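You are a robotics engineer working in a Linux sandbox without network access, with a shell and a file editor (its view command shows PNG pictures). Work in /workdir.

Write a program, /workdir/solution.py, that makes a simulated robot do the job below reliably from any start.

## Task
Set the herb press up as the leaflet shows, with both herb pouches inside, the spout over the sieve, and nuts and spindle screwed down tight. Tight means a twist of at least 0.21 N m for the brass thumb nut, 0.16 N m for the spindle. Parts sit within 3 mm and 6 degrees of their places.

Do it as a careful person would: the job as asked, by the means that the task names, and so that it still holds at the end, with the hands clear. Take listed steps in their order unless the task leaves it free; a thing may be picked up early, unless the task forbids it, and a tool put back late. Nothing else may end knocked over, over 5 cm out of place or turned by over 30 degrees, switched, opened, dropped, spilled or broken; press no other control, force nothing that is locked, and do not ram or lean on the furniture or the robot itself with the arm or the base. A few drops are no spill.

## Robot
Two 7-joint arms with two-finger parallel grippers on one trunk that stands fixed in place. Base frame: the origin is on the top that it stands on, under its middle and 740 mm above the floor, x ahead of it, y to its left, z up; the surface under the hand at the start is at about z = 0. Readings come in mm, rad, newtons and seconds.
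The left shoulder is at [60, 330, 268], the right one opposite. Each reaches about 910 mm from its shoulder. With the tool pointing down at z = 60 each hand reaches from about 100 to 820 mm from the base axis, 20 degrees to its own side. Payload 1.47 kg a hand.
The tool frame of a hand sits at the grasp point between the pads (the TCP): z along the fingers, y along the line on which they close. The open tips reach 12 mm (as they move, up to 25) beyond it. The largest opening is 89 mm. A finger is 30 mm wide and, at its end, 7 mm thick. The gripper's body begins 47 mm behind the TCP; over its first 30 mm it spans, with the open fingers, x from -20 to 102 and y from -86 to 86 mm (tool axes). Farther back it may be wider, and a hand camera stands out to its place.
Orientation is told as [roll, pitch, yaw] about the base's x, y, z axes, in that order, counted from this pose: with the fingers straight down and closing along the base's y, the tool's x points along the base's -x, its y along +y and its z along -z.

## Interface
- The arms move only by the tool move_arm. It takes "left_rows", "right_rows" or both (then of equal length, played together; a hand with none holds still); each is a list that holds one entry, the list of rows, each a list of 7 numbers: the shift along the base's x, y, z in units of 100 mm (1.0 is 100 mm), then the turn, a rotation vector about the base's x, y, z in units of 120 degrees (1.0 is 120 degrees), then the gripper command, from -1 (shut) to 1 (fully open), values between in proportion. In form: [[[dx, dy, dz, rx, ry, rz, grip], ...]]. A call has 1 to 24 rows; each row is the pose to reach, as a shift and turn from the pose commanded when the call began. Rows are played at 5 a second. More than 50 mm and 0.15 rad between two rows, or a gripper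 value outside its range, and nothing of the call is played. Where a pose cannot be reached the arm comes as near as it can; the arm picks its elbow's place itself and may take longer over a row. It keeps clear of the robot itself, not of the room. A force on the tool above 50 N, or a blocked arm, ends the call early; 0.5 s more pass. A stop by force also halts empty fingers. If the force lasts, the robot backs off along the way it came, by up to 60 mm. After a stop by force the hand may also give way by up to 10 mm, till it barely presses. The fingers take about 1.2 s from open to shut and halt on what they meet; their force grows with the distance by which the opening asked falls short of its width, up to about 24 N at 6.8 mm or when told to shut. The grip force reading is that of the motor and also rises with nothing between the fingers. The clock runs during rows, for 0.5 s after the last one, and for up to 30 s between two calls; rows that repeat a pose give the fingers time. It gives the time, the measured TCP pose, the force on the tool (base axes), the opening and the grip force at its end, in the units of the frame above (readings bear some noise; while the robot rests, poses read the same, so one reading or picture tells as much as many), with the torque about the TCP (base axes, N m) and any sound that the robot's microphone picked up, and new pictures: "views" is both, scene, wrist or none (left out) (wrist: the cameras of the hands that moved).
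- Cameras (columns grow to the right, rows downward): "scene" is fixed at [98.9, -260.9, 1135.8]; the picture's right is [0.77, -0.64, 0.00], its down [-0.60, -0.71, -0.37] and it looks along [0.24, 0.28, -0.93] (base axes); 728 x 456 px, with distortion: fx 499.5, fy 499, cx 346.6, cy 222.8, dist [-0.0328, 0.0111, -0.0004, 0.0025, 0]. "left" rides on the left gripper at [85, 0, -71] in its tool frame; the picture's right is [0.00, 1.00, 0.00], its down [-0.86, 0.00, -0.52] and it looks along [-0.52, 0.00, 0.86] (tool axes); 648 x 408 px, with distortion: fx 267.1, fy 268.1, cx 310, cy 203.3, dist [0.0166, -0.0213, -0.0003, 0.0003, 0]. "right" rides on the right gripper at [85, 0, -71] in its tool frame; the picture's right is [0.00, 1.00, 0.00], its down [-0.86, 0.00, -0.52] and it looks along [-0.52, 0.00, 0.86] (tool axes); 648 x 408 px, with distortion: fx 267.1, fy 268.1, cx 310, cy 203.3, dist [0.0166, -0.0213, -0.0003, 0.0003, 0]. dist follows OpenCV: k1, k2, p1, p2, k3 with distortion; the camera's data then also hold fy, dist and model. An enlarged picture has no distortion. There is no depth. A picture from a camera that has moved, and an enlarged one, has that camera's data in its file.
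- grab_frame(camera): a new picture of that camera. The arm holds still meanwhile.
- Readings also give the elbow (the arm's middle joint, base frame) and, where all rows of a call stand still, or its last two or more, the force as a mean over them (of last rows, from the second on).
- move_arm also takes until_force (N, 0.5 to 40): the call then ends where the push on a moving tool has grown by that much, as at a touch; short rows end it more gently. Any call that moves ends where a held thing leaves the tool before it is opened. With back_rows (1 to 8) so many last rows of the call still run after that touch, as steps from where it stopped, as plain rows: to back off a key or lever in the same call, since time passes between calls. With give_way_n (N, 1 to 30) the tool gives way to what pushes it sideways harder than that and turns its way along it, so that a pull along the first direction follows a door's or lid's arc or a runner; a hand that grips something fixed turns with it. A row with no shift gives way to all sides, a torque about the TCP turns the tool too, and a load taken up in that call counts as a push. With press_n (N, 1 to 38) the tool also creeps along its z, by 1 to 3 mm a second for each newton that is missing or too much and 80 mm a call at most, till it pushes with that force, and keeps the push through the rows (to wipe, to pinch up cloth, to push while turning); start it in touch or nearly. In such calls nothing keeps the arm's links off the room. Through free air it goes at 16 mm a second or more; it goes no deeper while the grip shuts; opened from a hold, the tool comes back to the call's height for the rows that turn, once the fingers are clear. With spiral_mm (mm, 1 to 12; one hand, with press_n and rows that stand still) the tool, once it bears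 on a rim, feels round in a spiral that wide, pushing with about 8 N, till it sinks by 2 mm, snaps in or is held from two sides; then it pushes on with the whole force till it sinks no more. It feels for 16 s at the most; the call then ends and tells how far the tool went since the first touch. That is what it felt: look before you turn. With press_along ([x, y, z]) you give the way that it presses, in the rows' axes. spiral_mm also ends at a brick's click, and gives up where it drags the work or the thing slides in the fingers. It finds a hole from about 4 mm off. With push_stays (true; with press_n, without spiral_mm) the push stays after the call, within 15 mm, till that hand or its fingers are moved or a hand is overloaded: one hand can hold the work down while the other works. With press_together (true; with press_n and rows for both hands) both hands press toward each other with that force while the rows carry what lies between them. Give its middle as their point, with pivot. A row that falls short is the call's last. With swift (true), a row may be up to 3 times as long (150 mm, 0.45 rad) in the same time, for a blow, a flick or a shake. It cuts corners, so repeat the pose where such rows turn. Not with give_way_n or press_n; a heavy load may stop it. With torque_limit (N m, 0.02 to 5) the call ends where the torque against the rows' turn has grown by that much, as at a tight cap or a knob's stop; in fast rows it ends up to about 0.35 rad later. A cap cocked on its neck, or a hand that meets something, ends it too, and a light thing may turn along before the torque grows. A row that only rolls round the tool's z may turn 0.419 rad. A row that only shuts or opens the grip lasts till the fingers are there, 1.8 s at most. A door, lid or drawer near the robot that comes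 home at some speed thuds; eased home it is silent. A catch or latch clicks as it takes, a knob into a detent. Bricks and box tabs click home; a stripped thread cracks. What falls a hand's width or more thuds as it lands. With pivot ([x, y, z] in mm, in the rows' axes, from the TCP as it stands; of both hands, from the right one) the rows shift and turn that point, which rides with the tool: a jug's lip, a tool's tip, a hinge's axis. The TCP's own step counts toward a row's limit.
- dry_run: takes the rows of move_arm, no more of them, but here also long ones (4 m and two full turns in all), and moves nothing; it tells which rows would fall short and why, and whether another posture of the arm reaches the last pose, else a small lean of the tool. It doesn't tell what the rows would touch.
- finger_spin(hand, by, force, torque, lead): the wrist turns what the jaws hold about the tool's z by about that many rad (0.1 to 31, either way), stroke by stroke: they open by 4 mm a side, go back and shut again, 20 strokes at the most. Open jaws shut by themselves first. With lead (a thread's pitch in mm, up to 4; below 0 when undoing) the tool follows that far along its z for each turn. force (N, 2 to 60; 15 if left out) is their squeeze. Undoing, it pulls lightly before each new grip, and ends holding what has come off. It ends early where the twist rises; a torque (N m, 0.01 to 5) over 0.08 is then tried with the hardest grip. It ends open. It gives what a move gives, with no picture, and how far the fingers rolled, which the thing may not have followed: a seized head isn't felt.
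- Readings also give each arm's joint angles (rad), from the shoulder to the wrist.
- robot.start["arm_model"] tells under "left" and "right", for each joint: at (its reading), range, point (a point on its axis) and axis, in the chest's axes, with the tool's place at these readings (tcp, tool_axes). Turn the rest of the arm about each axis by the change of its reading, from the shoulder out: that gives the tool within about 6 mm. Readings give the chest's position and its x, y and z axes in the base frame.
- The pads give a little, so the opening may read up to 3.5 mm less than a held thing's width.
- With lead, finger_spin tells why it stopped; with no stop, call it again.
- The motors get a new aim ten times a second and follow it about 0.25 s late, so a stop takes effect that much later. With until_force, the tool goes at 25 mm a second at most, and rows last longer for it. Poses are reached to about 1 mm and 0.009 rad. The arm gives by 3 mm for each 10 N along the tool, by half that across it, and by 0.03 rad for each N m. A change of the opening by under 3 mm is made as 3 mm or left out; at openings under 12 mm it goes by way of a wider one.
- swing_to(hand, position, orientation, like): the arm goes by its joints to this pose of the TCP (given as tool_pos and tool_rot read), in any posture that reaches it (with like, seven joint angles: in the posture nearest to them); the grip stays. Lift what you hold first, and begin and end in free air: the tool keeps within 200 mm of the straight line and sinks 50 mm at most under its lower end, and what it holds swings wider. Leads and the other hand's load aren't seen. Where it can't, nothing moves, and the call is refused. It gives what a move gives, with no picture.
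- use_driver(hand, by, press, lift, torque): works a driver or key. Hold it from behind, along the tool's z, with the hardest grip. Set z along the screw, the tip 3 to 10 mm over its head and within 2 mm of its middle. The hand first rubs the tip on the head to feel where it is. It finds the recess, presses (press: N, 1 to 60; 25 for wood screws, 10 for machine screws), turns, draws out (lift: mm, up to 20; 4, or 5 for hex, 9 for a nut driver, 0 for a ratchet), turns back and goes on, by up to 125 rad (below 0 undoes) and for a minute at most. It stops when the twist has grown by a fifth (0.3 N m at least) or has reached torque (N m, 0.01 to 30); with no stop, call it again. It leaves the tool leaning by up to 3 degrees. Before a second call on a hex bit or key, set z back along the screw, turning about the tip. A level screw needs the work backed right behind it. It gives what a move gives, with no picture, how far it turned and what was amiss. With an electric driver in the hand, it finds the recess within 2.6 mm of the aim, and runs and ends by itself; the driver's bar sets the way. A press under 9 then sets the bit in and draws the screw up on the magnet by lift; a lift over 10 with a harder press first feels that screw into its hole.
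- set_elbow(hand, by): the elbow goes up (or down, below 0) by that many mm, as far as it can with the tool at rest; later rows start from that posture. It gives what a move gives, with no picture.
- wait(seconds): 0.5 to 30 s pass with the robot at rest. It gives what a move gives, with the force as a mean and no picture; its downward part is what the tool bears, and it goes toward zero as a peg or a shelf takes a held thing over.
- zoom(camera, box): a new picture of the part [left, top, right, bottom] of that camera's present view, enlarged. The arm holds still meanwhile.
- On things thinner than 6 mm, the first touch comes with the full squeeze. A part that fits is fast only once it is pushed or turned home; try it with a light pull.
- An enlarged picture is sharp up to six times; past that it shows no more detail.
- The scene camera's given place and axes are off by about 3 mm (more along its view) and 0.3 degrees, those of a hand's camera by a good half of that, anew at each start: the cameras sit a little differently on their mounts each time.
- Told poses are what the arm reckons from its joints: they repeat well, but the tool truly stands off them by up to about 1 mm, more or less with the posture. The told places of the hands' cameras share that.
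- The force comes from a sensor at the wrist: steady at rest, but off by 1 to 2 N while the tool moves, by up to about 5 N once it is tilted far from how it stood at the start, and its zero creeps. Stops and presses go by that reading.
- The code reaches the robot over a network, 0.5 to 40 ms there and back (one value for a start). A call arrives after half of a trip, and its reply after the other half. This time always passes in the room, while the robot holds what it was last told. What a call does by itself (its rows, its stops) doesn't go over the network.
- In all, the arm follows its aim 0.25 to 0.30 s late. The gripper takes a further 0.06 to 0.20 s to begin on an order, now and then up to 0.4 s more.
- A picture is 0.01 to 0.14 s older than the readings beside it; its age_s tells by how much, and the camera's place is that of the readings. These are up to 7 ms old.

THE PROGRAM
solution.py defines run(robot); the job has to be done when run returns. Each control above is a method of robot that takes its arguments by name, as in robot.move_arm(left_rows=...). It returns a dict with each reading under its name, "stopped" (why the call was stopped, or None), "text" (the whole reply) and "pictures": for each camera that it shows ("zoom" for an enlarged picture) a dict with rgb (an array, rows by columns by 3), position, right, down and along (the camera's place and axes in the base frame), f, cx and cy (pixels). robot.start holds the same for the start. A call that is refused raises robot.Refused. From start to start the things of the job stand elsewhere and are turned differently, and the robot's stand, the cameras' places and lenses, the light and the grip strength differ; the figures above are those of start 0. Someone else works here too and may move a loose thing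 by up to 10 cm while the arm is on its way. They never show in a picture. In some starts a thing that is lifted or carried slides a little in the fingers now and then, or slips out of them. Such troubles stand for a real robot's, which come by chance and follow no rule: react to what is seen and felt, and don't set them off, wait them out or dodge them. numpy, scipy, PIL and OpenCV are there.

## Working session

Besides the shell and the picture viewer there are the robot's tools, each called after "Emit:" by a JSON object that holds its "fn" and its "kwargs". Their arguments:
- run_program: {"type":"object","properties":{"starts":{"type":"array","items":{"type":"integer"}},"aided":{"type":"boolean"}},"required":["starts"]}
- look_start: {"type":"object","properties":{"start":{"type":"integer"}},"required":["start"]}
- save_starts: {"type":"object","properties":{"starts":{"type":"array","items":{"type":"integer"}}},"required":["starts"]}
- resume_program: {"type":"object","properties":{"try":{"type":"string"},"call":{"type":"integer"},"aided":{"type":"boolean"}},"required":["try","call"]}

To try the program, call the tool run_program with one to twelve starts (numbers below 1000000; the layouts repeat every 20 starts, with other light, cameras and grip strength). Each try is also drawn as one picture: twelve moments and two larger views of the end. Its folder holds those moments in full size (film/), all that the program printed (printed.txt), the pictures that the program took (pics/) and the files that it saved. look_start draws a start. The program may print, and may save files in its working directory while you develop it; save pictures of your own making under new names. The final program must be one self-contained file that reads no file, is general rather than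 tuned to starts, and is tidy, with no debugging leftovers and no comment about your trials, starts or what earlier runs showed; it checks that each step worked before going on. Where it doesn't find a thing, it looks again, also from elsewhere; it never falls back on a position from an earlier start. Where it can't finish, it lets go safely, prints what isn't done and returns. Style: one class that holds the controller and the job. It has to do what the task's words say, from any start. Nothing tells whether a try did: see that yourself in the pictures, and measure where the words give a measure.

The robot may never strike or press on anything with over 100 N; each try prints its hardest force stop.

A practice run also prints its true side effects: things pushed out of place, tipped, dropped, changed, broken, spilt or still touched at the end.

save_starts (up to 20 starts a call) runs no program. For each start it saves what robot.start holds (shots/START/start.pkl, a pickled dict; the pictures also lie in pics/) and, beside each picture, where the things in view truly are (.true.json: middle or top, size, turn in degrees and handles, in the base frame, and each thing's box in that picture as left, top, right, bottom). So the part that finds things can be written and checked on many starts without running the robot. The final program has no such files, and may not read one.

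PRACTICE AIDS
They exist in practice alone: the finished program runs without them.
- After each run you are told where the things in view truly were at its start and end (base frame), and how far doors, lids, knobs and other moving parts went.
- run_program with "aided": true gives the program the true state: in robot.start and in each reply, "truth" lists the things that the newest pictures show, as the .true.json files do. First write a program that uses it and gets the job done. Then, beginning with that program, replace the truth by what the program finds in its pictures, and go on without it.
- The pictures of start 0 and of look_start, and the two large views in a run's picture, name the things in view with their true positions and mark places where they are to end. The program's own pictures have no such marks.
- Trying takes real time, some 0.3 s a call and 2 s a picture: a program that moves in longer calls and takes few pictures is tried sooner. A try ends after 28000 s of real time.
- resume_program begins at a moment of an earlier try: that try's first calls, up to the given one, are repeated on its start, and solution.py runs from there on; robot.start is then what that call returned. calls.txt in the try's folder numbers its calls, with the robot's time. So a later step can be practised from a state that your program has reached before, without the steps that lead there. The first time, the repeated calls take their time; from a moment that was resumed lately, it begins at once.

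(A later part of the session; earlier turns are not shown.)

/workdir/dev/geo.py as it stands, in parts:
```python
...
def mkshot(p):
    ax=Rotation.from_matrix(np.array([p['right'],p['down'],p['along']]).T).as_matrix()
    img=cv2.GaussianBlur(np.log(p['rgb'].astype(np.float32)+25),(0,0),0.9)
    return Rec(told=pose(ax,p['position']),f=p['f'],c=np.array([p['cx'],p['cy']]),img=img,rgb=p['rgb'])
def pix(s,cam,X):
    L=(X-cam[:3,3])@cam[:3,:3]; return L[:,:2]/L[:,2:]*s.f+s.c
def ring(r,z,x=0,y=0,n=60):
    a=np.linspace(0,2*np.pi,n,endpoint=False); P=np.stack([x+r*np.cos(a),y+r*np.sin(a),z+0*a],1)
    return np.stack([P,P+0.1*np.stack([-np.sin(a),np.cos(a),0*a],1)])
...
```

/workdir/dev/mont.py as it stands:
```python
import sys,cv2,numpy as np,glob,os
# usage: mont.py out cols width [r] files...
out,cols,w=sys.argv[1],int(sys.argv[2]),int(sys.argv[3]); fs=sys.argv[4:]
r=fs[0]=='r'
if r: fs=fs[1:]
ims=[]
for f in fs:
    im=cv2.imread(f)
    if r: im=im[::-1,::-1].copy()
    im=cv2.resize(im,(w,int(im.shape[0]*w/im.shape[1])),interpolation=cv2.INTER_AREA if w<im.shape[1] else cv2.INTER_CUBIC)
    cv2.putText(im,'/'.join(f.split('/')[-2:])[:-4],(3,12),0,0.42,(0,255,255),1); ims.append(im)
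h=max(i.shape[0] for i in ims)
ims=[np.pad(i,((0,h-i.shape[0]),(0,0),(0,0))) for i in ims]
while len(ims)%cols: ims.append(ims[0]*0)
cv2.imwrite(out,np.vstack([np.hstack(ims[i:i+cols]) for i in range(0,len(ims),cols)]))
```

Emit:
{"fn": "run_program", "kwargs": {"starts": [0,1,2,3,4,6,8,9,11,12,16,17], "aided": true}}

```text
start 0: the program ran to its end; ended at 7 s after 14 calls; force stops 0; side effects: none; picture: runs/007_start0/film.png
truly, at the start (base frame, mm): white beaker middle [112.0, 159.0, 18.0], turned -20.0 degrees; red sieve middle [225.0, 249.0, 11.0], turned 23.0 degrees; drip pan middle [423.0, 173.0, 12.0], turned 94.0 degrees; drain disc middle [538.0, 318.0, 5.0], turned 109.0 degrees; perforated sleeve middle [607.0, 117.0, 31.0], turned -89.0 degrees; herb pouch middle [401.0, 357.0, 10.0], turned 32.0 degrees; herb pouch middle [533.0, 46.0, 10.0], turned -164.0 degrees; white plunger middle [89.0, -164.0, 18.0], turned 125.0 degrees; green crossbar middle [363.0, -290.0, 8.0], turned 53.0 degrees; brass thumb nut middle [486.0, -245.0, 38.0], turned 90.0 degrees; brass thumb nut middle [486.0, -295.0, 38.0], turned 90.0 degrees; spindle middle [500.0, -27.0, 23.0], turned -57.0 degrees; press frame middle [369.0, -60.0, 95.0], turned -90.0 degrees; press leaflet middle [637.0, -318.0, 133.0], turned -92.0 degrees
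truly, at the end (base frame, mm): white beaker middle [112.0, 159.0, 18.0], turned -20.0 degrees; red sieve middle [225.0, 249.0, 11.0], turned 23.0 degrees; drip pan middle [423.0, 173.0, 12.0], turned 94.0 degrees; drain disc middle [538.0, 318.0, 5.0], turned 109.0 degrees; perforated sleeve middle [607.0, 117.0, 31.0], turned -89.0 degrees; herb pouch middle [401.0, 357.0, 10.0], turned 32.0 degrees; herb pouch middle [533.0, 46.0, 10.0], turned -164.0 degrees; white plunger middle [89.0, -164.0, 18.0], turned 125.0 degrees; green crossbar middle [363.0, -290.0, 8.0], turned 53.0 degrees; brass thumb nut middle [486.0, -245.0, 38.0], turned 90.0 degrees; brass thumb nut middle [486.0, -295.0, 38.0], turned 90.0 degrees; spindle middle [500.0, -27.0, 23.0], turned -57.0 degrees; press frame middle [369.0, -60.0, 95.0], turned -90.0 degrees; press leaflet middle [637.0, -318.0, 133.0], turned -92.0 degrees
time 26.401809453964233 1798417217.7196684

start 1: the program ran to its end; ended at 10 s after 15 calls; force stops 0; side effects: none; picture: runs/007_start1/film.png
truly, at the start (base frame, mm): white beaker middle [159.0, 146.0, 18.0], turned -92.0 degrees; red sieve middle [301.0, 346.0, 11.0], turned 172.0 degrees; drip pan middle [294.0, 218.0, 12.0], turned -80.0 degrees; drain disc middle [553.0, 293.0, 5.0], turned 156.0 degrees; perforated sleeve middle [527.0, 143.0, 31.0], turned 39.0 degrees; herb pouch middle [495.0, 40.0, 10.0], turned -134.0 degrees; herb pouch middle [417.0, 297.0, 10.0], turned 33.0 degrees; white plunger middle [155.0, -201.0, 18.0], turned -110.0 degrees; green crossbar middle [342.0, -181.0, 8.0], turned 88.0 degrees; brass thumb nut middle [436.0, -145.0, 38.0], turned 90.0 degrees; brass thumb nut middle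 [436.0, -195.0, 38.0], turned 90.0 degrees; spindle middle [249.0, -138.0, 23.0], turned 129.0 degrees; press leaflet middle [587.0, -268.0, 133.0], turned -88.0 degrees; press frame middle [319.0, 40.0, 95.0], turned -90.0 degrees
truly, at the end (base frame, mm): white beaker middle [159.0, 146.0, 18.0], turned -92.0 degrees; red sieve middle [301.0, 346.0, 11.0], turned 172.0 degrees; drip pan middle [294.0, 218.0, 12.0], turned -80.0 degrees; drain disc middle [553.0, 293.0, 5.0], turned 156.0 degrees; perforated sleeve middle [527.0, 143.0, 31.0], turned 39.0 degrees; herb pouch middle [495.0, 40.0, 10.0], turned -134.0 degrees; herb pouch middle [417.0, 297.0, 10.0], turned 33.0 degrees; white plunger middle [155.0, -201.0, 18.0], turned -110.0 degrees; green crossbar middle [342.0, -181.0, 8.0], turned 88.0 degrees; brass thumb nut middle [436.0, -145.0, 38.0], turned 90.0 degrees; brass thumb nut middle [436.0, -195.0, 38.0], turned 90.0 degrees; spindle middle [249.0, -138.0, 23.0], turned 129.0 degrees; press leaflet middle [587.0, -268.0, 133.0], turned -88.0 degrees; press frame middle [319.0, 40.0, 95.0], turned -90.0 degrees
time 28.56322455406189 1798417248.0083373

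start 2: the program ran to its end; ended at 9 s after 15 calls; force stops 0; side effects: none; picture: runs/007_start2/film.png
truly, at the start (base frame, mm): white beaker middle [224.0, 173.0, 18.0], turned -175.0 degrees; red sieve middle [342.0, 89.0, 11.0], turned -22.0 degrees; drip pan middle [584.0, -2.0, 12.0], turned 128.0 degrees; drain disc middle [119.0, 213.0, 5.0], turned -108.0 degrees; perforated sleeve middle [607.0, 131.0, 31.0], turned 3.0 degrees; herb pouch middle [180.0, 58.0, 10.0], turned 101.0 degrees; herb pouch middle [479.0, 139.0, 10.0], turned 57.0 degrees; white plunger middle [233.0, -198.0, 18.0], turned 96.0 degrees; green crossbar middle [329.0, -270.0, 8.0], turned 96.0 degrees; brass thumb nut middle [486.0, -245.0, 38.0], turned 90.0 degrees; brass thumb nut middle [486.0, -295.0, 38.0], turned 90.0 degrees; spindle middle [432.0, -462.0, 23.0], turned 67.0 degrees; press frame middle [369.0, -60.0, 95.0], turned -90.0 degrees; press leaflet middle [642.0, -352.0, 133.0], turned -89.0 degrees
truly, at the end (base frame, mm): white beaker middle [224.0, 173.0, 18.0], turned -175.0 degrees; red sieve middle [342.0, 89.0, 11.0], turned -22.0 degrees; drip pan middle [584.0, -2.0, 12.0], turned 128.0 degrees; drain disc middle [119.0, 213.0, 5.0], turned -108.0 degrees; perforated sleeve middle [607.0, 131.0, 31.0], turned 3.0 degrees; herb pouch middle [180.0, 58.0, 10.0], turned 101.0 degrees; herb pouch middle [479.0, 139.0, 10.0], turned 57.0 degrees; white plunger middle [233.0, -198.0, 18.0], turned 96.0 degrees; green crossbar middle [329.0, -270.0, 8.0], turned 96.0 degrees; brass thumb nut middle [486.0, -245.0, 38.0], turned 90.0 degrees; brass thumb nut middle [486.0, -295.0, 38.0], turned 90.0 degrees; spindle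 middle [432.0, -462.0, 23.0], turned 67.0 degrees; press frame middle [369.0, -60.0, 95.0], turned -90.0 degrees; press leaflet middle [642.0, -352.0, 133.0], turned -89.0 degrees
time 27.546883583068848 1798417244.9489424

start 3: the program ran to its end; ended at 11 s after 16 calls; force stops 0; side effects: none; picture: runs/007_start3/film.png
truly, at the start (base frame, mm): white beaker middle [192.0, 52.0, 18.0], turned 31.0 degrees; red sieve middle [595.0, 523.0, 11.0], turned -76.0 degrees; drip pan middle [121.0, 536.0, 12.0], turned 141.0 degrees; drain disc middle [351.0, 618.0, 5.0], turned 140.0 degrees; perforated sleeve middle [441.0, 404.0, 31.0], turned 117.0 degrees; herb pouch middle [628.0, 343.0, 10.0], turned -124.0 degrees; herb pouch middle [548.0, 276.0, 10.0], turned 128.0 degrees; white plunger middle [206.0, 373.0, 18.0], turned -174.0 degrees; green crossbar middle [317.0, 6.0, 8.0], turned 67.0 degrees; brass thumb nut middle [486.0, 55.0, 38.0], turned 90.0 degrees; brass thumb nut middle [485.0, -42.0, 38.0], turned 95.0 degrees; spindle middle [473.0, -126.0, 23.0], turned -39.0 degrees; press leaflet middle [637.0, -30.0, 133.0], turned -90.0 degrees; press frame middle [369.0, 240.0, 95.0], turned -90.0 degrees
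truly, at the end (base frame, mm): white beaker middle [192.0, 52.0, 18.0], turned 31.0 degrees; red sieve middle [595.0, 523.0, 11.0], turned -76.0 degrees; drip pan middle [121.0, 536.0, 12.0], turned 141.0 degrees; drain disc middle [351.0, 618.0, 5.0], turned 140.0 degrees; perforated sleeve middle [441.0, 404.0, 31.0], turned 117.0 degrees; herb pouch middle [628.0, 343.0, 10.0], turned -124.0 degrees; herb pouch middle [548.0, 276.0, 10.0], turned 128.0 degrees; white plunger middle [206.0, 373.0, 18.0], turned -174.0 degrees; green crossbar middle [317.0, 6.0, 8.0], turned 67.0 degrees; brass thumb nut middle [486.0, 55.0, 38.0], turned 90.0 degrees; brass thumb nut middle [485.0, -42.0, 38.0], turned 95.0 degrees; spindle middle [473.0, -126.0, 23.0], turned -39.0 degrees; stepped side middle [351.0, -389.0, 76.0], turned 0.0 degrees; stepped side middle [421.0, -389.0, 76.0], turned 0.0 degrees; yellow price strip middle [291.0, -385.0, 22.0], turned -90.0 degrees; blue header sign middle [491.0, -385.0, 47.0], turned -90.0 degrees
time 32.083547592163086 1798417244.9482107

start 4: the program ran to its end; ended at 7 s after 14 calls; force stops 0; side effects: none; picture: runs/007_start4/film.png
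truly, at the start (base frame, mm): white beaker middle [513.0, 263.0, 18.0], turned -100.0 degrees; red sieve middle [425.0, 308.0, 11.0], turned -168.0 degrees; drip pan middle [378.0, 213.0, 12.0], turned -88.0 degrees; drain disc middle [506.0, 160.0, 5.0], turned -51.0 degrees; perforated sleeve middle [648.0, 80.0, 31.0], turned -28.0 degrees; herb pouch middle [176.0, -2.0, 10.0], turned -17.0 degrees; herb pouch middle [179.0, 209.0, 10.0], turned 81.0 degrees; white plunger middle [410.0, -277.0, 18.0], turned 74.0 degrees; green crossbar middle [332.0, -394.0, 8.0], turned -158.0 degrees; brass thumb nut middle [486.0, -245.0, 38.0], turned 90.0 degrees; brass thumb nut middle [486.0, -295.0, 38.0], turned 90.0 degrees; spindle middle [143.0, -238.0, 23.0], turned 94.0 degrees; press frame middle [369.0, -60.0, 95.0], turned -90.0 degrees; press leaflet middle [633.0, -316.0, 133.0], turned -88.0 degrees
truly, at the end (base frame, mm): white beaker middle [513.0, 263.0, 18.0], turned -100.0 degrees; red sieve middle [425.0, 308.0, 11.0], turned -168.0 degrees; drip pan middle [378.0, 213.0, 12.0], turned -88.0 degrees; drain disc middle [506.0, 160.0, 5.0], turned -51.0 degrees; perforated sleeve middle [648.0, 80.0, 31.0], turned -28.0 degrees; herb pouch middle [176.0, -2.0, 10.0], turned -17.0 degrees; herb pouch middle [179.0, 209.0, 10.0], turned 81.0 degrees; white plunger middle [410.0, -277.0, 18.0], turned 74.0 degrees; green crossbar middle [332.0, -394.0, 8.0], turned -158.0 degrees; brass thumb nut middle [486.0, -245.0, 38.0], turned 90.0 degrees; brass thumb nut middle [486.0, -295.0, 38.0], turned 90.0 degrees; spindle middle [143.0, -238.0, 23.0], turned 94.0 degrees; press frame middle [369.0, -60.0, 95.0], turned -90.0 degrees; press leaflet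 middle [633.0, -316.0, 133.0], turned -88.0 degrees
time 21.645307779312134 1798417266.4809399

start 6: the program ran to its end; ended at 7 s after 14 calls; force stops 0; side effects: none; picture: runs/007_start6/film.png
truly, at the start (base frame, mm): white beaker middle [346.0, 281.0, 18.0], turned -79.0 degrees; red sieve middle [208.0, 30.0, 11.0], turned -28.0 degrees; drip pan middle [335.0, 126.0, 12.0], turned 101.0 degrees; drain disc middle [114.0, 172.0, 5.0], turned 49.0 degrees; perforated sleeve middle [346.0, -221.0, 31.0], turned 95.0 degrees; herb pouch middle [422.0, 289.0, 10.0], turned -87.0 degrees; herb pouch middle [510.0, 159.0, 10.0], turned 177.0 degrees; white plunger middle [192.0, -119.0, 18.0], turned 156.0 degrees; green crossbar middle [304.0, -319.0, 8.0], turned -172.0 degrees; brass thumb nut middle [486.0, -245.0, 38.0], turned 90.0 degrees; brass thumb nut middle [485.0, -295.0, 38.0], turned 97.0 degrees; spindle middle [503.0, -8.0, 23.0], turned 162.0 degrees; press frame middle [369.0, -60.0, 95.0], turned -90.0 degrees; press leaflet middle [637.0, -353.0, 133.0], turned -91.0 degrees
truly, at the end (base frame, mm): white beaker middle [346.0, 281.0, 18.0], turned -79.0 degrees; red sieve middle [208.0, 30.0, 11.0], turned -28.0 degrees; drip pan middle [335.0, 126.0, 12.0], turned 101.0 degrees; drain disc middle [114.0, 172.0, 5.0], turned 49.0 degrees; perforated sleeve middle [346.0, -221.0, 31.0], turned 95.0 degrees; herb pouch middle [422.0, 289.0, 10.0], turned -87.0 degrees; herb pouch middle [510.0, 159.0, 10.0], turned 177.0 degrees; white plunger middle [192.0, -119.0, 18.0], turned 156.0 degrees; green crossbar middle [304.0, -319.0, 8.0], turned -172.0 degrees; brass thumb nut middle [486.0, -245.0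, 38.0], turned 90.0 degrees; brass thumb nut middle [485.0, -295.0, 38.0], turned 97.0 degrees; spindle middle [503.0, -8.0, 23.0], turned 162.0 degrees; press frame middle [369.0, -60.0, 95.0], turned -90.0 degrees; press leaflet middle [637.0, -353.0, 133.0], turned -91.0 degrees
time 25.15172815322876 1798417210.5543156

start 8: the program ran to its end; ended at 9 s after 14 calls; force stops 0; side effects: none; picture: runs/007_start8/film.png
truly, at the start (base frame, mm): white beaker middle [342.0, 345.0, 18.0], turned 179.0 degrees; drip pan middle [323.0, 146.0, 12.0], turned -11.0 degrees; drain disc middle [268.0, 304.0, 5.0], turned 101.0 degrees; perforated sleeve middle [437.0, 159.0, 31.0], turned 156.0 degrees; herb pouch middle [597.0, 79.0, 10.0], turned -118.0 degrees; herb pouch middle [161.0, 82.0, 10.0], turned 5.0 degrees; white plunger middle [86.0, -100.0, 18.0], turned -143.0 degrees; green crossbar middle [326.0, -458.0, 8.0], turned 67.0 degrees; brass thumb nut middle [436.0, -295.0, 38.0], turned 90.0 degrees; brass thumb nut middle [436.0, -345.0, 38.0], turned 90.0 degrees; spindle middle [448.0, -38.0, 23.0], turned 172.0 degrees; press frame middle [319.0, -110.0, 95.0], turned -90.0 degrees; press leaflet middle [585.0, -383.0, 133.0], turned -89.0 degrees
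truly, at the end (base frame, mm): white beaker middle [342.0, 345.0, 18.0], turned 179.0 degrees; red sieve middle [125.0, 175.0, 11.0], turned 34.0 degrees; drip pan middle [323.0, 146.0, 12.0], turned -11.0 degrees; drain disc middle [268.0, 304.0, 5.0], turned 101.0 degrees; perforated sleeve middle [437.0, 159.0, 31.0], turned 156.0 degrees; herb pouch middle [597.0, 79.0, 10.0], turned -118.0 degrees; herb pouch middle [161.0, 82.0, 10.0], turned 5.0 degrees; white plunger middle [86.0, -100.0, 18.0], turned -143.0 degrees; green crossbar middle [326.0, -458.0, 8.0], turned 67.0 degrees; brass thumb nut middle [436.0, -295.0, 38.0], turned 90.0 degrees; brass thumb nut middle [436.0, -345.0, 38.0], turned 90.0 degrees; spindle middle [448.0, -38.0, 23.0], turned 172.0 degrees; press frame middle [319.0, -110.0, 95.0], turned -90.0 degrees; press leaflet middle [585.0, -383.0, 133.0], turned -89.0 degrees
time 26.173733472824097 1798417244.8082817

start 9: the program ran to its end; ended at 8 s after 15 calls; force stops 0; side effects: none; picture: runs/007_start9/film.png
truly, at the start (base frame, mm): white beaker middle [123.0, 49.0, 18.0], turned -99.0 degrees; red sieve middle [338.0, 365.0, 11.0], turned 60.0 degrees; drip pan middle [286.0, 196.0, 12.0], turned -84.0 degrees; perforated sleeve middle [411.0, 141.0, 31.0], turned 137.0 degrees; herb pouch middle [415.0, 28.0, 10.0], turned -36.0 degrees; herb pouch middle [537.0, 134.0, 10.0], turned -94.0 degrees; white plunger middle [101.0, -36.0, 18.0], turned 33.0 degrees; green crossbar middle [233.0, -240.0, 8.0], turned -163.0 degrees; brass thumb nut middle [386.0, -195.0, 38.0], turned 90.0 degrees; brass thumb nut middle [386.0, -245.0, 38.0], turned 90.0 degrees; spindle middle [369.0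, -372.0, 23.0], turned -28.0 degrees; press leaflet middle [536.0, -276.0, 133.0], turned -91.0 degrees; press frame middle [269.0, -10.0, 95.0], turned -90.0 degrees
truly, at the end (base frame, mm): white beaker middle [123.0, 49.0, 18.0], turned -99.0 degrees; red sieve middle [338.0, 365.0, 11.0], turned 60.0 degrees; drip pan middle [286.0, 196.0, 12.0], turned -84.0 degrees; drain disc middle [93.0, 155.0, 5.0], turned -45.0 degrees; perforated sleeve middle [411.0, 141.0, 31.0], turned 137.0 degrees; herb pouch middle [415.0, 28.0, 10.0], turned -36.0 degrees; herb pouch middle [537.0, 134.0, 10.0], turned -94.0 degrees; white plunger middle [101.0, -36.0, 18.0], turned 33.0 degrees; green crossbar middle [233.0, -240.0, 8.0], turned -163.0 degrees; brass thumb nut middle [386.0, -195.0, 38.0], turned 90.0 degrees; brass thumb nut middle [386.0, -245.0, 38.0], turned 90.0 degrees; spindle middle [369.0, -372.0, 23.0], turned -28.0 degrees; press leaflet middle [536.0, -276.0, 133.0], turned -91.0 degrees; press frame middle [269.0, -10.0, 95.0], turned -90.0 degrees
time 22.55702257156372 1798417266.8818598

start 11: the program ran to its end; ended at 8 s after 14 calls; force stops 0; side effects: none; picture: runs/007_start11/film.png
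truly, at the start (base frame, mm): white beaker middle [444.0, 113.0, 18.0], turned -135.0 degrees; red sieve middle [115.0, -1.0, 11.0], turned -53.0 degrees; drip pan middle [277.0, 84.0, 12.0], turned -62.0 degrees; drain disc middle [234.0, 235.0, 5.0], turned 12.0 degrees; perforated sleeve middle [570.0, 8.0, 31.0], turned -116.0 degrees; herb pouch middle [469.0, -124.0, 10.0], turned -103.0 degrees; herb pouch middle [334.0, 331.0, 10.0], turned 117.0 degrees; green crossbar middle [232.0, -315.0, 8.0], turned -72.0 degrees; brass thumb nut middle [386.0, -295.0, 38.0], turned 90.0 degrees; brass thumb nut middle [386.0, -345.0, 38.0], turned 90.0 degrees; spindle middle [356.0, -431.0, 23.0], turned 13.0 degrees; press frame middle [269.0, -110.0, 95.0], turned -90.0 degrees; press leaflet middle [525.0, -400.0, 133.0], turned -89.0 degrees
truly, at the end (base frame, mm): white beaker middle [444.0, 113.0, 18.0], turned -135.0 degrees; red sieve middle [115.0, -1.0, 11.0], turned -53.0 degrees; drip pan middle [277.0, 84.0, 12.0], turned -62.0 degrees; drain disc middle [234.0, 235.0, 5.0], turned 12.0 degrees; perforated sleeve middle [570.0, 8.0, 31.0], turned -116.0 degrees; herb pouch middle [469.0, -124.0, 10.0], turned -103.0 degrees; herb pouch middle [334.0, 331.0, 10.0], turned 117.0 degrees; white plunger middle [129.0, -216.0, 18.0], turned -116.0 degrees; green crossbar middle [232.0, -315.0, 8.0], turned -72.0 degrees; brass thumb nut middle [386.0, -295.0, 38.0], turned 90.0 degrees; brass thumb nut middle [386.0, -345.0, 38.0], turned 90.0 degrees; spindle middle [356.0, -431.0, 23.0], turned 13.0 degrees; press frame middle [269.0, -110.0, 95.0], turned -90.0 degrees; press leaflet middle [525.0, -400.0, 133.0], turned -89.0 degrees
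time 23.734906673431396 1798417260.6156392

start 12: the program ran to its end; ended at 7 s after 14 calls; force stops 0; side effects: none; picture: runs/007_start12/film.png
truly, at the start (base frame, mm): white beaker middle [674.0, 48.0, 18.0], turned 86.0 degrees; red sieve middle [272.0, 204.0, 11.0], turned -32.0 degrees; drip pan middle [395.0, 99.0, 12.0], turned -83.0 degrees; drain disc middle [123.0, 148.0, 5.0], turned 127.0 degrees; perforated sleeve middle [524.0, 27.0, 31.0], turned 142.0 degrees; herb pouch middle [353.0, 275.0, 10.0], turned -149.0 degrees; herb pouch middle [612.0, 245.0, 10.0], turned 29.0 degrees; white plunger middle [284.0, -223.0, 18.0], turned -113.0 degrees; green crossbar middle [350.0, -317.0, 8.0], turned 17.0 degrees; brass thumb nut middle [486.0, -245.0, 38.0], turned 90.0 degrees; brass thumb nut middle [486.0, -295.0, 38.0], turned 90.0 degrees; spindle middle [486.0, -350.0, 48.0], turned 90.0 degrees; press frame middle [369.0, -60.0, 95.0], turned -90.0 degrees; press leaflet middle [648.0, -320.0, 133.0], turned -91.0 degrees
truly, at the end (base frame, mm): white beaker middle [674.0, 48.0, 18.0], turned 86.0 degrees; red sieve middle [272.0, 204.0, 11.0], turned -32.0 degrees; drip pan middle [395.0, 99.0, 12.0], turned -83.0 degrees; drain disc middle [123.0, 148.0, 5.0], turned 127.0 degrees; perforated sleeve middle [524.0, 27.0, 31.0], turned 142.0 degrees; herb pouch middle [353.0, 275.0, 10.0], turned -149.0 degrees; herb pouch middle [612.0, 245.0, 10.0], turned 29.0 degrees; white plunger middle [284.0, -223.0, 18.0], turned -113.0 degrees; green crossbar middle [350.0, -317.0, 8.0], turned 17.0 degrees; brass thumb nut middle [486.0, -245.0, 38.0], turned 90.0 degrees; brass thumb nut middle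 [486.0, -295.0, 38.0], turned 90.0 degrees; spindle middle [486.0, -350.0, 48.0], turned 90.0 degrees; press frame middle [369.0, -60.0, 95.0], turned -90.0 degrees; press leaflet middle [648.0, -320.0, 133.0], turned -91.0 degrees
time 26.46529221534729 1798417217.6100845

start 16: the program ran to its end; ended at 7 s after 14 calls; force stops 0; side effects: none; picture: runs/007_start16/film.png
truly, at the start (base frame, mm): white beaker middle [196.0, 42.0, 18.0], turned -81.0 degrees; red sieve middle [201.0, 214.0, 11.0], turned 144.0 degrees; drip pan middle [359.0, 393.0, 12.0], turned -173.0 degrees; drain disc middle [231.0, -113.0, 5.0], turned 179.0 degrees; perforated sleeve middle [558.0, 257.0, 31.0], turned -90.0 degrees; herb pouch middle [545.0, 33.0, 10.0], turned 38.0 degrees; herb pouch middle [466.0, 116.0, 10.0], turned -18.0 degrees; white plunger middle [263.0, -232.0, 18.0], turned 176.0 degrees; green crossbar middle [401.0, -361.0, 8.0], turned 80.0 degrees; brass thumb nut middle [486.0, -245.0, 38.0], turned 90.0 degrees; brass thumb nut middle [486.0, -295.0, 38.0], turned 90.0 degrees; spindle middle [505.0, -389.0, 19.0], turned -58.0 degrees; press frame middle [369.0, -60.0, 95.0], turned -90.0 degrees; press leaflet middle [637.0, -330.0, 133.0], turned -90.0 degrees
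truly, at the end (base frame, mm): white beaker middle [196.0, 42.0, 18.0], turned -81.0 degrees; red sieve middle [201.0, 214.0, 11.0], turned 144.0 degrees; drip pan middle [359.0, 393.0, 12.0], turned -173.0 degrees; drain disc middle [231.0, -113.0, 5.0], turned 179.0 degrees; perforated sleeve middle [558.0, 257.0, 31.0], turned -90.0 degrees; herb pouch middle [545.0, 33.0, 10.0], turned 38.0 degrees; herb pouch middle [466.0, 116.0, 10.0], turned -18.0 degrees; white plunger middle [263.0, -232.0, 18.0], turned 176.0 degrees; green crossbar middle [401.0, -361.0, 8.0], turned 80.0 degrees; brass thumb nut middle [486.0, -245.0, 38.0], turned 90.0 degrees; brass thumb nut middle [486.0, -295.0, 38.0], turned 90.0 degrees; spindle middle [505.0, -389.0, 19.0], turned -58.0 degrees; press frame middle [369.0, -60.0, 95.0], turned -90.0 degrees; press leaflet middle [637.0, -330.0, 133.0], turned -90.0 degrees
time 24.738200664520264 1798417212.6072307

start 17: the program ran to its end; ended at 8 s after 15 calls; force stops 0; side effects: none; picture: runs/007_start17/film.png
truly, at the start (base frame, mm): white beaker middle [377.0, 293.0, 18.0], turned 54.0 degrees; red sieve middle [117.0, 209.0, 11.0], turned 119.0 degrees; drip pan middle [354.0, 120.0, 12.0], turned -25.0 degrees; drain disc middle [510.0, 158.0, 5.0], turned -36.0 degrees; perforated sleeve middle [476.0, 48.0, 31.0], turned 67.0 degrees; herb pouch middle [461.0, -135.0, 10.0], turned -41.0 degrees; herb pouch middle [182.0, -32.0, 10.0], turned -30.0 degrees; white plunger middle [177.0, -414.0, 18.0], turned 22.0 degrees; green crossbar middle [315.0, -382.0, 8.0], turned 96.0 degrees; brass thumb nut middle [436.0, -295.0, 38.0], turned 90.0 degrees; brass thumb nut middle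 [436.0, -345.0, 38.0], turned 81.0 degrees; spindle middle [420.0, -446.0, 23.0], turned 36.0 degrees; press frame middle [319.0, -110.0, 95.0], turned -90.0 degrees; press leaflet middle [593.0, -417.0, 133.0], turned -89.0 degrees
truly, at the end (base frame, mm): white beaker middle [377.0, 293.0, 18.0], turned 54.0 degrees; red sieve middle [117.0, 209.0, 11.0], turned 119.0 degrees; drip pan middle [354.0, 120.0, 12.0], turned -25.0 degrees; drain disc middle [510.0, 158.0, 5.0], turned -36.0 degrees; perforated sleeve middle [476.0, 48.0, 31.0], turned 67.0 degrees; herb pouch middle [461.0, -135.0, 10.0], turned -41.0 degrees; herb pouch middle [182.0, -32.0, 10.0], turned -30.0 degrees; white plunger middle [177.0, -414.0, 18.0], turned 22.0 degrees; green crossbar middle [315.0, -382.0, 8.0], turned 96.0 degrees; brass thumb nut middle [436.0, -295.0, 38.0], turned 90.0 degrees; brass thumb nut middle [436.0, -345.0, 38.0], turned 81.0 degrees; spindle middle [420.0, -446.0, 23.0], turned 36.0 degrees; press frame middle [319.0, -110.0, 95.0], turned -90.0 degrees; press leaflet middle [593.0, -417.0, 133.0], turned -89.0 degrees
time 21.727402448654175 1798417266.5270977
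```

```bash
cd /workdir; python3 dev/mont.py dev/a.png 4 490 $(ls runs/007_start{2,3,16}/pics/*zoom.png); python3 -c "
import pickle
d=pickle.load(open('runs/007_start2/data.pkl','rb'))
for x in d: print(x['pic']['rgb'].shape,x['pic']['f'],x['pic']['cx'],x['pic']['cy'],x['pic']['position'],x['pic']['along'],x['pic'].keys())
"
```

```text
(411, 648, 3) 398.9 527.7 324.1 [278.5 184.5 450.3] [ 0.4956  0.1546 -0.8547] dict_keys(['position', 'right', 'down', 'along', 'f', 'cx', 'cy', 'age_s', 'rgb'])
(411, 648, 3) 380.0 73.8 326.8 [278.5 184.5 450.3] [ 0.4956  0.1546 -0.8547] dict_keys(['position', 'right', 'down', 'along', 'f', 'cx', 'cy', 'age_s', 'rgb'])
(411, 648, 3) 398.9 527.7 324.1 [ 275.9 -217.2  450.1] [ 0.5107 -0.0779 -0.8562] dict_keys(['position', 'right', 'down', 'along', 'f', 'cx', 'cy', 'age_s', 'rgb'])
(411, 648, 3) 380.0 73.8 326.8 [ 275.9 -217.2  450.1] [ 0.5107 -0.0779 -0.8562] dict_keys(['position', 'right', 'down', 'along', 'f', 'cx', 'cy', 'age_s', 'rgb'])
(411, 648, 3) 398.9 527.7 324.1 [284.4 205.2 454.2] [-0.0045 -0.0045 -1.    ] dict_keys(['position', 'right', 'down', 'along', 'f', 'cx', 'cy', 'age_s', 'rgb'])
(411, 648, 3) 380.0 73.8 326.8 [284.4 205.2 454.2] [-0.0044 -0.0044 -1.    ] dict_keys(['position', 'right', 'down', 'along', 'f', 'cx', 'cy', 'age_s', 'rgb'])
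(411, 648, 3) 398.9 527.7 324.1 [ 284.9 -224.6  454.7] [-0.0061  0.0022 -1.    ] dict_keys(['position', 'right', 'down', 'along', 'f', 'cx', 'cy', 'age_s', 'rgb'])
(411, 648, 3) 380.0 73.8 326.8 [ 284.9 -224.6  454.7] [-0.0061  0.0022 -1.    ] dict_keys(['position', 'right', 'down', 'along', 'f', 'cx', 'cy', 'age_s', 'rgb'])
```

View /workdir/dev/a.png

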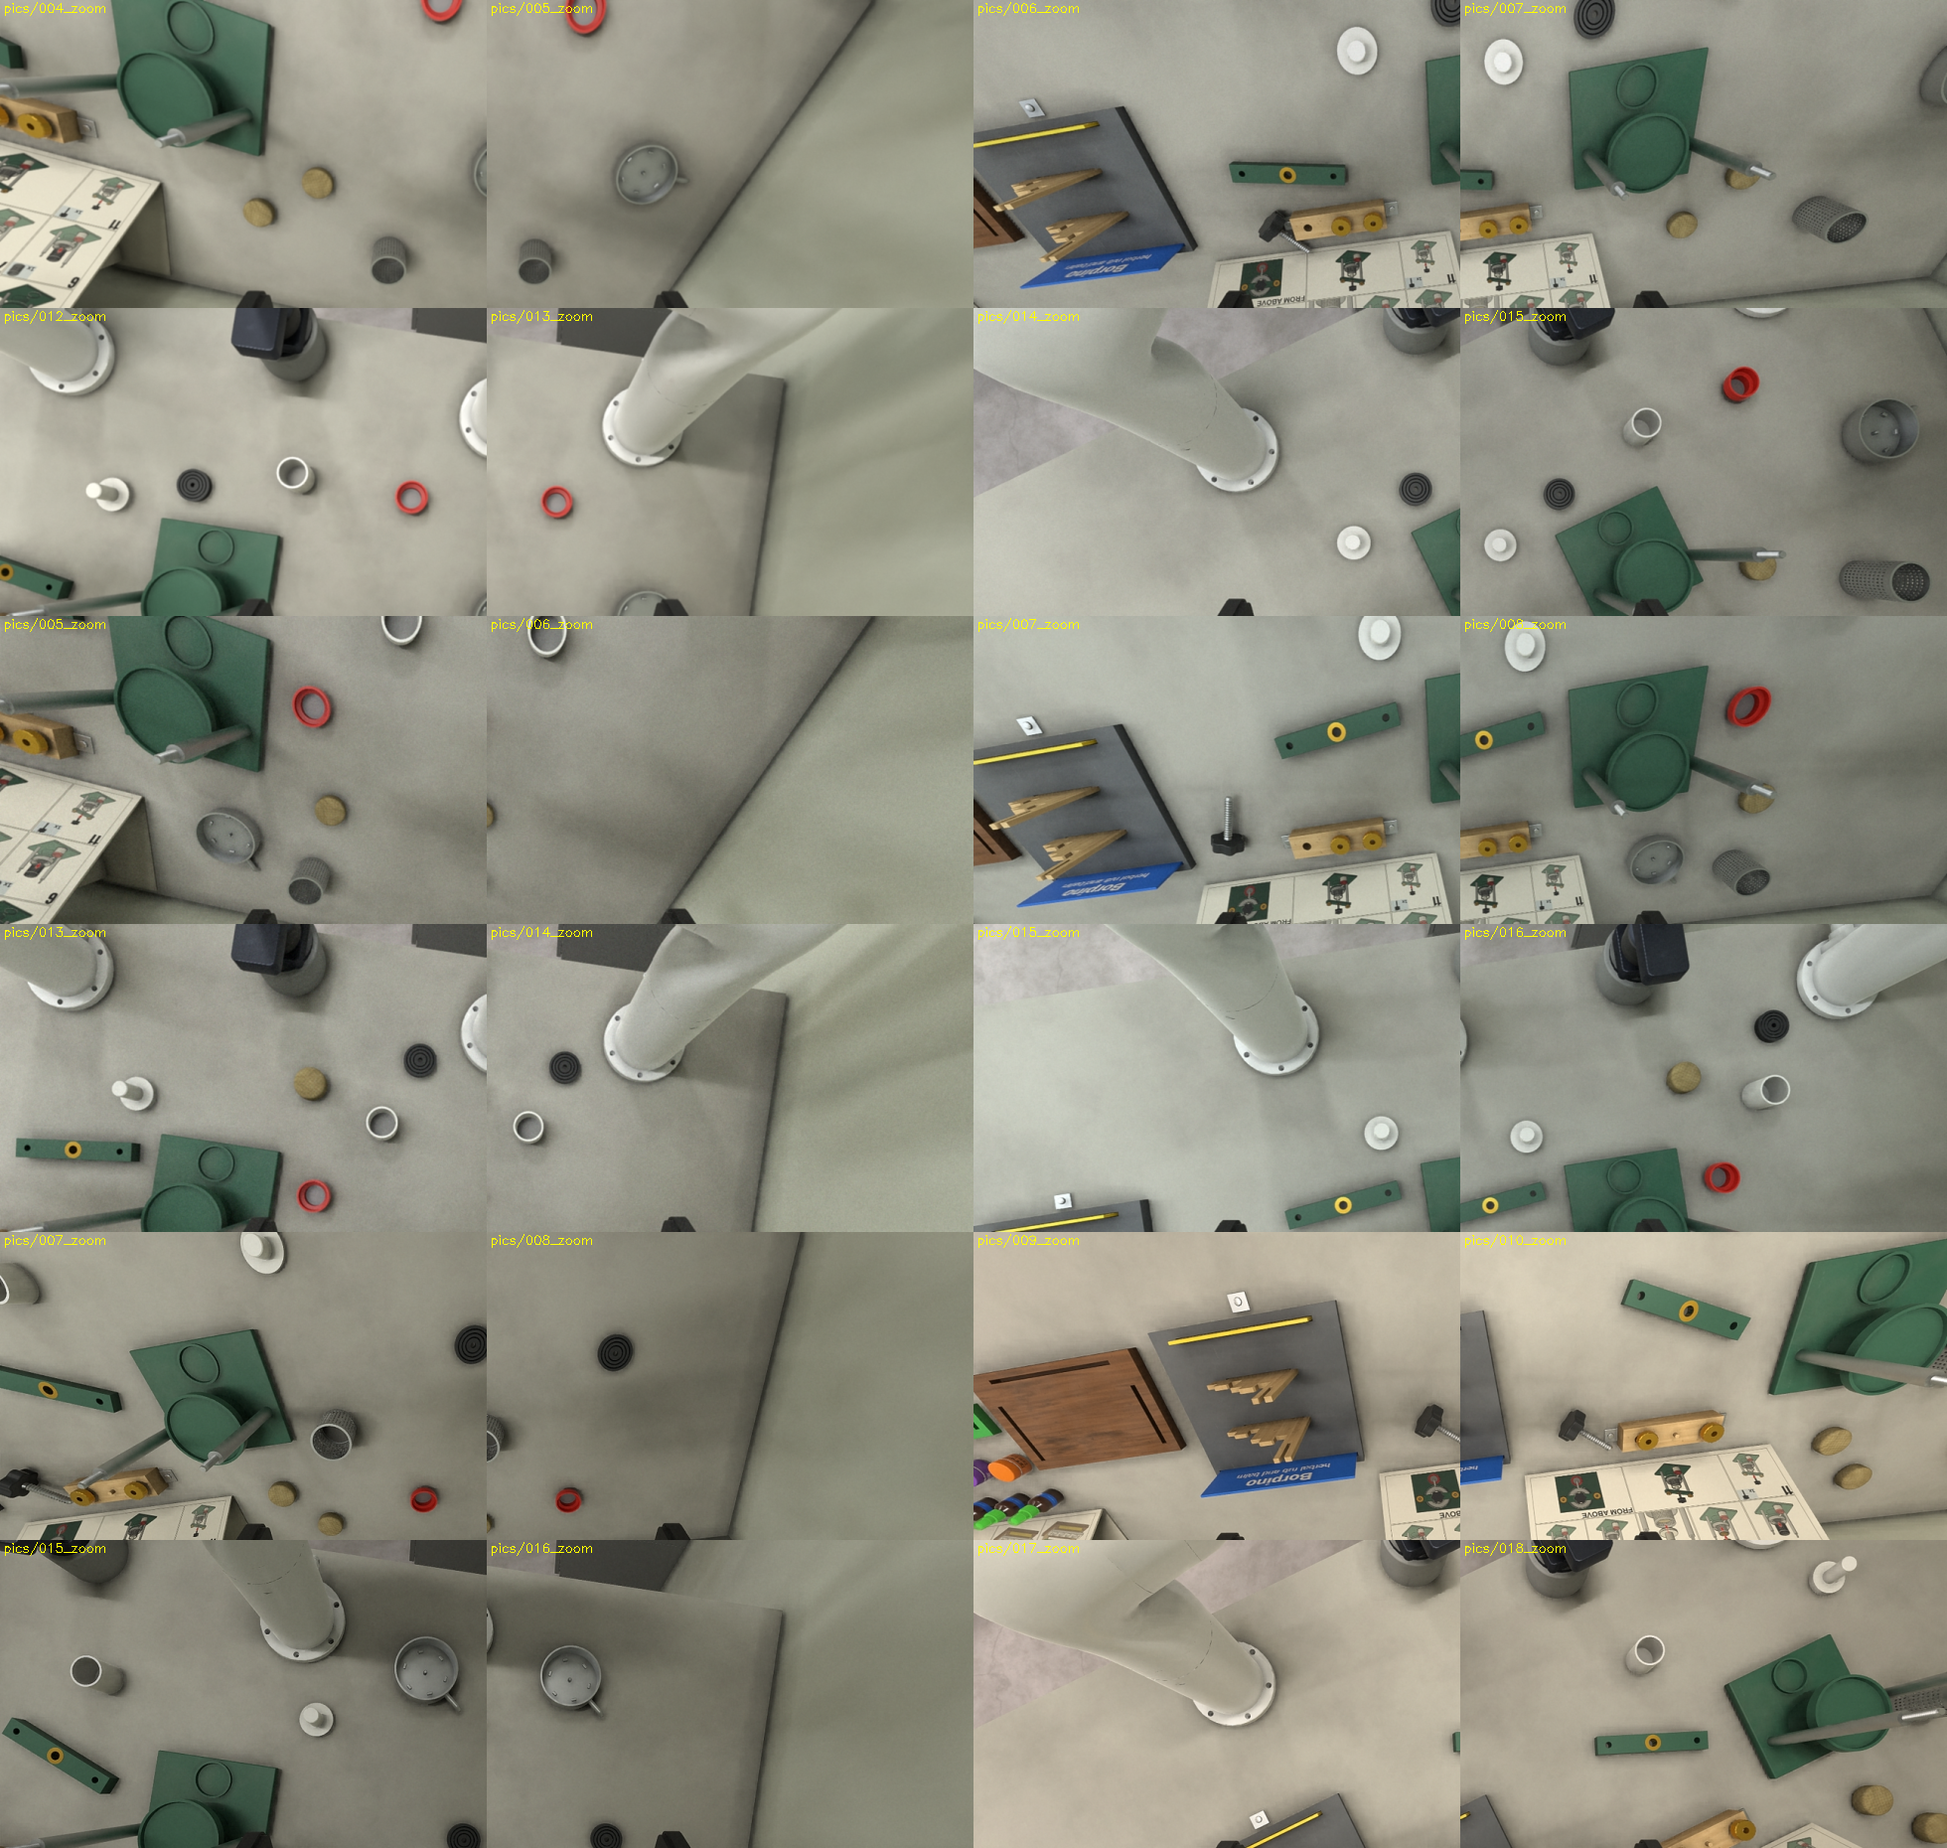

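```bash
cd /workdir; cat > dev/data.py <<'E'
import pickle,glob,json,re,numpy as np
NAMES={'white beaker':'beaker','red sieve':'sieve','drip pan':'pan','drain disc':'disc','perforated sleeve':'sleeve','herb pouch':'pouch','white plunger':'plunger','green crossbar':'crossbar','brass thumb nut':'nut','spindle':'spindle','press frame':'frame','press leaflet':'leaflet'}
def truth(n):
    T={}
    for c in ('scene','left','right'):
        for t in json.load(open(f'/workdir/shots/{n%20}/pics/000_{c}.true.json'))['things']: T[(t['name'],tuple(t['centre']))]=t
    extra={8:[('red sieve',125,175,11)],9:[('drain disc',93,155,5)],11:[('white plunger',129,-216,18)]}
    L=list(T.values())+[dict(name=e[0],centre=list(e[1:]),yaw=0,tilt=0) for e in extra.get(n%20,[])]
    out=[]
    for t in L:
        if t['name'] not in NAMES: continue
        k=NAMES[t['name']]; c=np.array(t['centre'],float); yaw=np.radians(t['yaw'])
        if k=='frame': c[0]+=27.5; yaw=0
        if k=='pan': yaw-=np.pi/2; c[:2]-=15.4*np.array([np.cos(yaw),np.sin(yaw)])
        out.append(dict(kind=k,c=c,yaw=yaw,tilt=t['tilt'],raw=t))
    return out
def surveys():
    for d in sorted(glob.glob('/workdir/runs/007_start*'),key=lambda s:int(s.split('start')[1])):
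        yield int(d.split('start')[1]),pickle.load(open(d+'/data.pkl','rb'))
E
cat > /tmp/c.py <<'E'
import sys; sys.path.insert(0,'dev')
exec(open('dev/geo.py').read())
from data import *
probe=dict(beaker=(20.6,36),sieve=(22,21),pan=(22,3),disc=(15,9),sleeve=(27.3,62),pouch=(12,20),plunger=(6,36),crossbar=(9.3,16),nut=(10,46),frame=(30,60),block=(12,30),knob=(8,22))
R={k:[] for k in probe}
for n,D in surveys():
    T=truth(n)
    f=[t for t in T if t['kind']=='frame'][0]['c']
    T.append(dict(kind='block',c=f+[117-27.5,-290,0]))
    s=[t for t in T if t['kind']=='spindle'][0]
    for d in D:
        s=mkshot(d['pic']); im=np.log(cv2.GaussianBlur(s.rgb.astype(np.float32),(0,0),.8)+10)
        F=np.dstack([im.mean(2),im[...,0]-im[...,1],im[...,1]-im[...,2]]); ref=np.median(F.reshape(-1,3),0)
        for t in T:
            if t['kind'] not in probe: continue
            r,z=probe[t['kind']]; u=pix(s,s.told,ring(r,z,*t['c'][:2],n=16)[0])
            if (u<0).any() or (u>[647,390]).any() or ((t['c']-s.told[:3,3])@s.told[:3,2])<0: continue
            R[t['kind']].append(np.median(F[u[:,1].round().astype(int),u[:,0].round().astype(int)],0)-ref)
for k,v in R.items():
    if v: print(k,len(v),*[np.percentile(v,[3,15,50,85,97],axis=0)[:,i] for i in range(3)])
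E
python3 /tmp/c.py
```

```text
beaker 30 [-0.12 -0.04  0.18  0.32  0.34] [-0.01 -0.01 -0.01 -0.    0.01] [-0.05 -0.04 -0.03 -0.02 -0.01]
sieve 39 [-0.79 -0.67 -0.48 -0.35 -0.3 ] [0.57 0.71 0.86 1.07 1.18] [-0.03 -0.02  0.01  0.05  0.09]
pan 43 [-0.23 -0.15  0.05  0.53  0.61] [-0.04 -0.03 -0.03 -0.02 -0.  ] [-0.1  -0.07 -0.03 -0.01 -0.  ]
disc 37 [-1.29 -1.16 -1.04 -0.89 -0.65] [-0.04 -0.03 -0.03 -0.02 -0.01] [-0.08 -0.07 -0.05 -0.04 -0.04]
sleeve 26 [-0.29 -0.23 -0.12 -0.02  0.07] [-0.03 -0.03 -0.02 -0.02 -0.02] [-0.04 -0.03 -0.01  0.    0.01]
pouch 64 [-0.42 -0.3  -0.23 -0.19 -0.17] [0.09 0.09 0.1  0.1  0.11] [0.26 0.26 0.27 0.28 0.29]
plunger 38 [0.25 0.3  0.4  0.48 0.55] [-0.02 -0.01 -0.01  0.    0.06] [-0.06 -0.05 -0.03 -0.02 -0.01]
crossbar 34 [-0.48 -0.29 -0.05  0.25  0.46] [-0.05 -0.03  0.17  0.19  0.19] [0.15 0.23 0.67 0.79 0.82]
nut 61 [-0.58 -0.54 -0.38 -0.33 -0.17] [0.2  0.21 0.22 0.23 0.23] [0.83 0.91 0.95 0.98 1.  ]
frame 34 [-0.61 -0.58 -0.51 -0.43 -0.41] [-0.43 -0.4  -0.37 -0.33 -0.29] [0.08 0.09 0.11 0.12 0.13]
block 18 [-0.62 -0.18  0.02  0.12  0.19] [0.14 0.15 0.15 0.16 0.2 ] [0.23 0.24 0.26 0.27 0.53]
```

```bash
cd /workdir; ls runs/003_start5 runs/004_start19 runs/002_start5; python3 - <<'E'
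import pickle
D=pickle.load(open('runs/005_start1/data.pkl','rb'))
print([(i,d['name'],d['hand']) for i,d in enumerate(D)])
E
python3 dev/mont.py dev/a.png 3 648 runs/005_start1/pics/{069,077,080,083,087,090}_zoom.png runs/007_start16/pics/006_zoom.png runs/007_start12/pics/006_zoom.png runs/007_start17/pics/007_zoom.png
```

```text
runs/002_start5:
calls.txt
film
film.png
leaf.png
leaf0.png
leaf1.png
leaf2.png
leaf3.png
pics
printed.txt
solution.py
z_all.png

runs/003_start5:
brass_thumb_nut486-245_0.pkl
brass_thumb_nut486-245_0.png
brass_thumb_nut486-245_1.pkl
brass_thumb_nut486-245_1.png
brass_thumb_nut486-295_0.pkl
brass_thumb_nut486-295_0.png
brass_thumb_nut486-295_1.pkl
brass_thumb_nut486-295_1.png
calls.txt
drain_disc522325_0.pkl
drain_disc522325_0.png
drain_disc522325_1.pkl
drain_disc522325_1.png
drip_pan5728_1.pkl
drip_pan5728_1.png
film
film.png
frame_0.pkl
frame_0.png
frame_1.pkl
frame_1.png
frame_2.pkl
frame_2.png
green_crossbar256-296_0.pkl
green_crossbar256-296_0.png
herb_pouch196306_0.pkl
herb_pouch196306_0.png
herb_pouch493176_0.pkl
herb_pouch493176_0.png
herb_pouch493176_1.pkl
herb_pouch493176_1.png
leaf.pkl
leaf.png
leaf0.pkl
leaf0.png
leaf1.pkl
leaf1.png
leaf2.pkl
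leaf2.png
leaf3.pkl
leaf3.png
leaf4.pkl
leaf4.png
leaf5.pkl
leaf5.png
leaf6.pkl
leaf6.png
leaf7.pkl
leaf7.png
leaf8.pkl
leaf8.png
leaf9.pkl
leaf9.png
perforated_sleeve388122_0.pkl
perforated_sleeve388122_0.png
perforated_sleeve388122_1.pkl
perforated_sleeve388122_1.png
pics
printed.txt
red_sieve263135_0.pkl
red_sieve263135_0.png
red_sieve263135_1.pkl
red_sieve263135_1.png
solution.py
spindle385-376_0.pkl
spindle385-376_0.png
spindle385-376_1.pkl
spindle385-376_1.png
white_beaker19830_0.pkl
white_beaker19830_0.png
white_beaker19830_1.pkl
white_beaker19830_1.png
white_plunger187-108_0.pkl
white_plunger187-108_0.png
white_plunger187-108_1.pkl
white_plunger187-108_1.png

runs/004_start19:
brass_thumb_nut.pkl
brass_thumb_nut.png
calls.txt
drip_pan.pkl
drip_pan.png
film
film.png
frame.pkl
frame.png
g0.pkl
g0.png
g1.pkl
g1.png
g1_-1.pkl
g1_-1.png
g1_0.pkl
g1_0.png
g1_1.pkl
g1_1.png
green_crossbar.pkl
green_crossbar.png
pics
printed.txt
red_sieve.pkl
red_sieve.png
solution.py
spindle.pkl
spindle.png
w-1.pkl
w-1.png
w0.pkl
w0.png
w1.pkl
w1.png
white_plunger.pkl
white_plunger.png
[(0, 'white plunger', 'right'), (1, 'white plunger', 'right'), (2, 'green crossbar', 'right'), (3, 'green crossbar', 'right'), (4, 'green crossbar', 'right'), (5, 'brass thumb nut', 'right'), (6, 'brass thumb nut', 'right'), (7, 'spindle', 'right'), (8, 'spindle', 'right'), (9, 'spindle', 'right'), (10, 'spindle', 'right'), (11, 'frame', 'left'), (12, 'frame', 'left'), (13, 'frame', 'left'), (14, 'frame', 'left'), (15, 'white beaker', 'left'), (16, 'white beaker', 'left'), (17, 'white beaker', 'left'), (18, 'white beaker', 'left'), (19, 'red sieve', 'left'), (20, 'red sieve', 'left'), (21, 'red sieve', 'left'), (22, 'red sieve', 'left'), (23, 'drip pan', 'left'), (24, 'drip pan', 'left'), (25, 'drip pan',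 'left'), (26, 'drip pan', 'left'), (27, 'drain disc', 'left'), (28, 'drain disc', 'left'), (29, 'perforated sleeve', 'left'), (30, 'perforated sleeve', 'left'), (31, 'herb pouch', 'left'), (32, 'herb pouch', 'left'), (33, 'herb pouch', 'left'), (34, 'herb pouch', 'left')]
```

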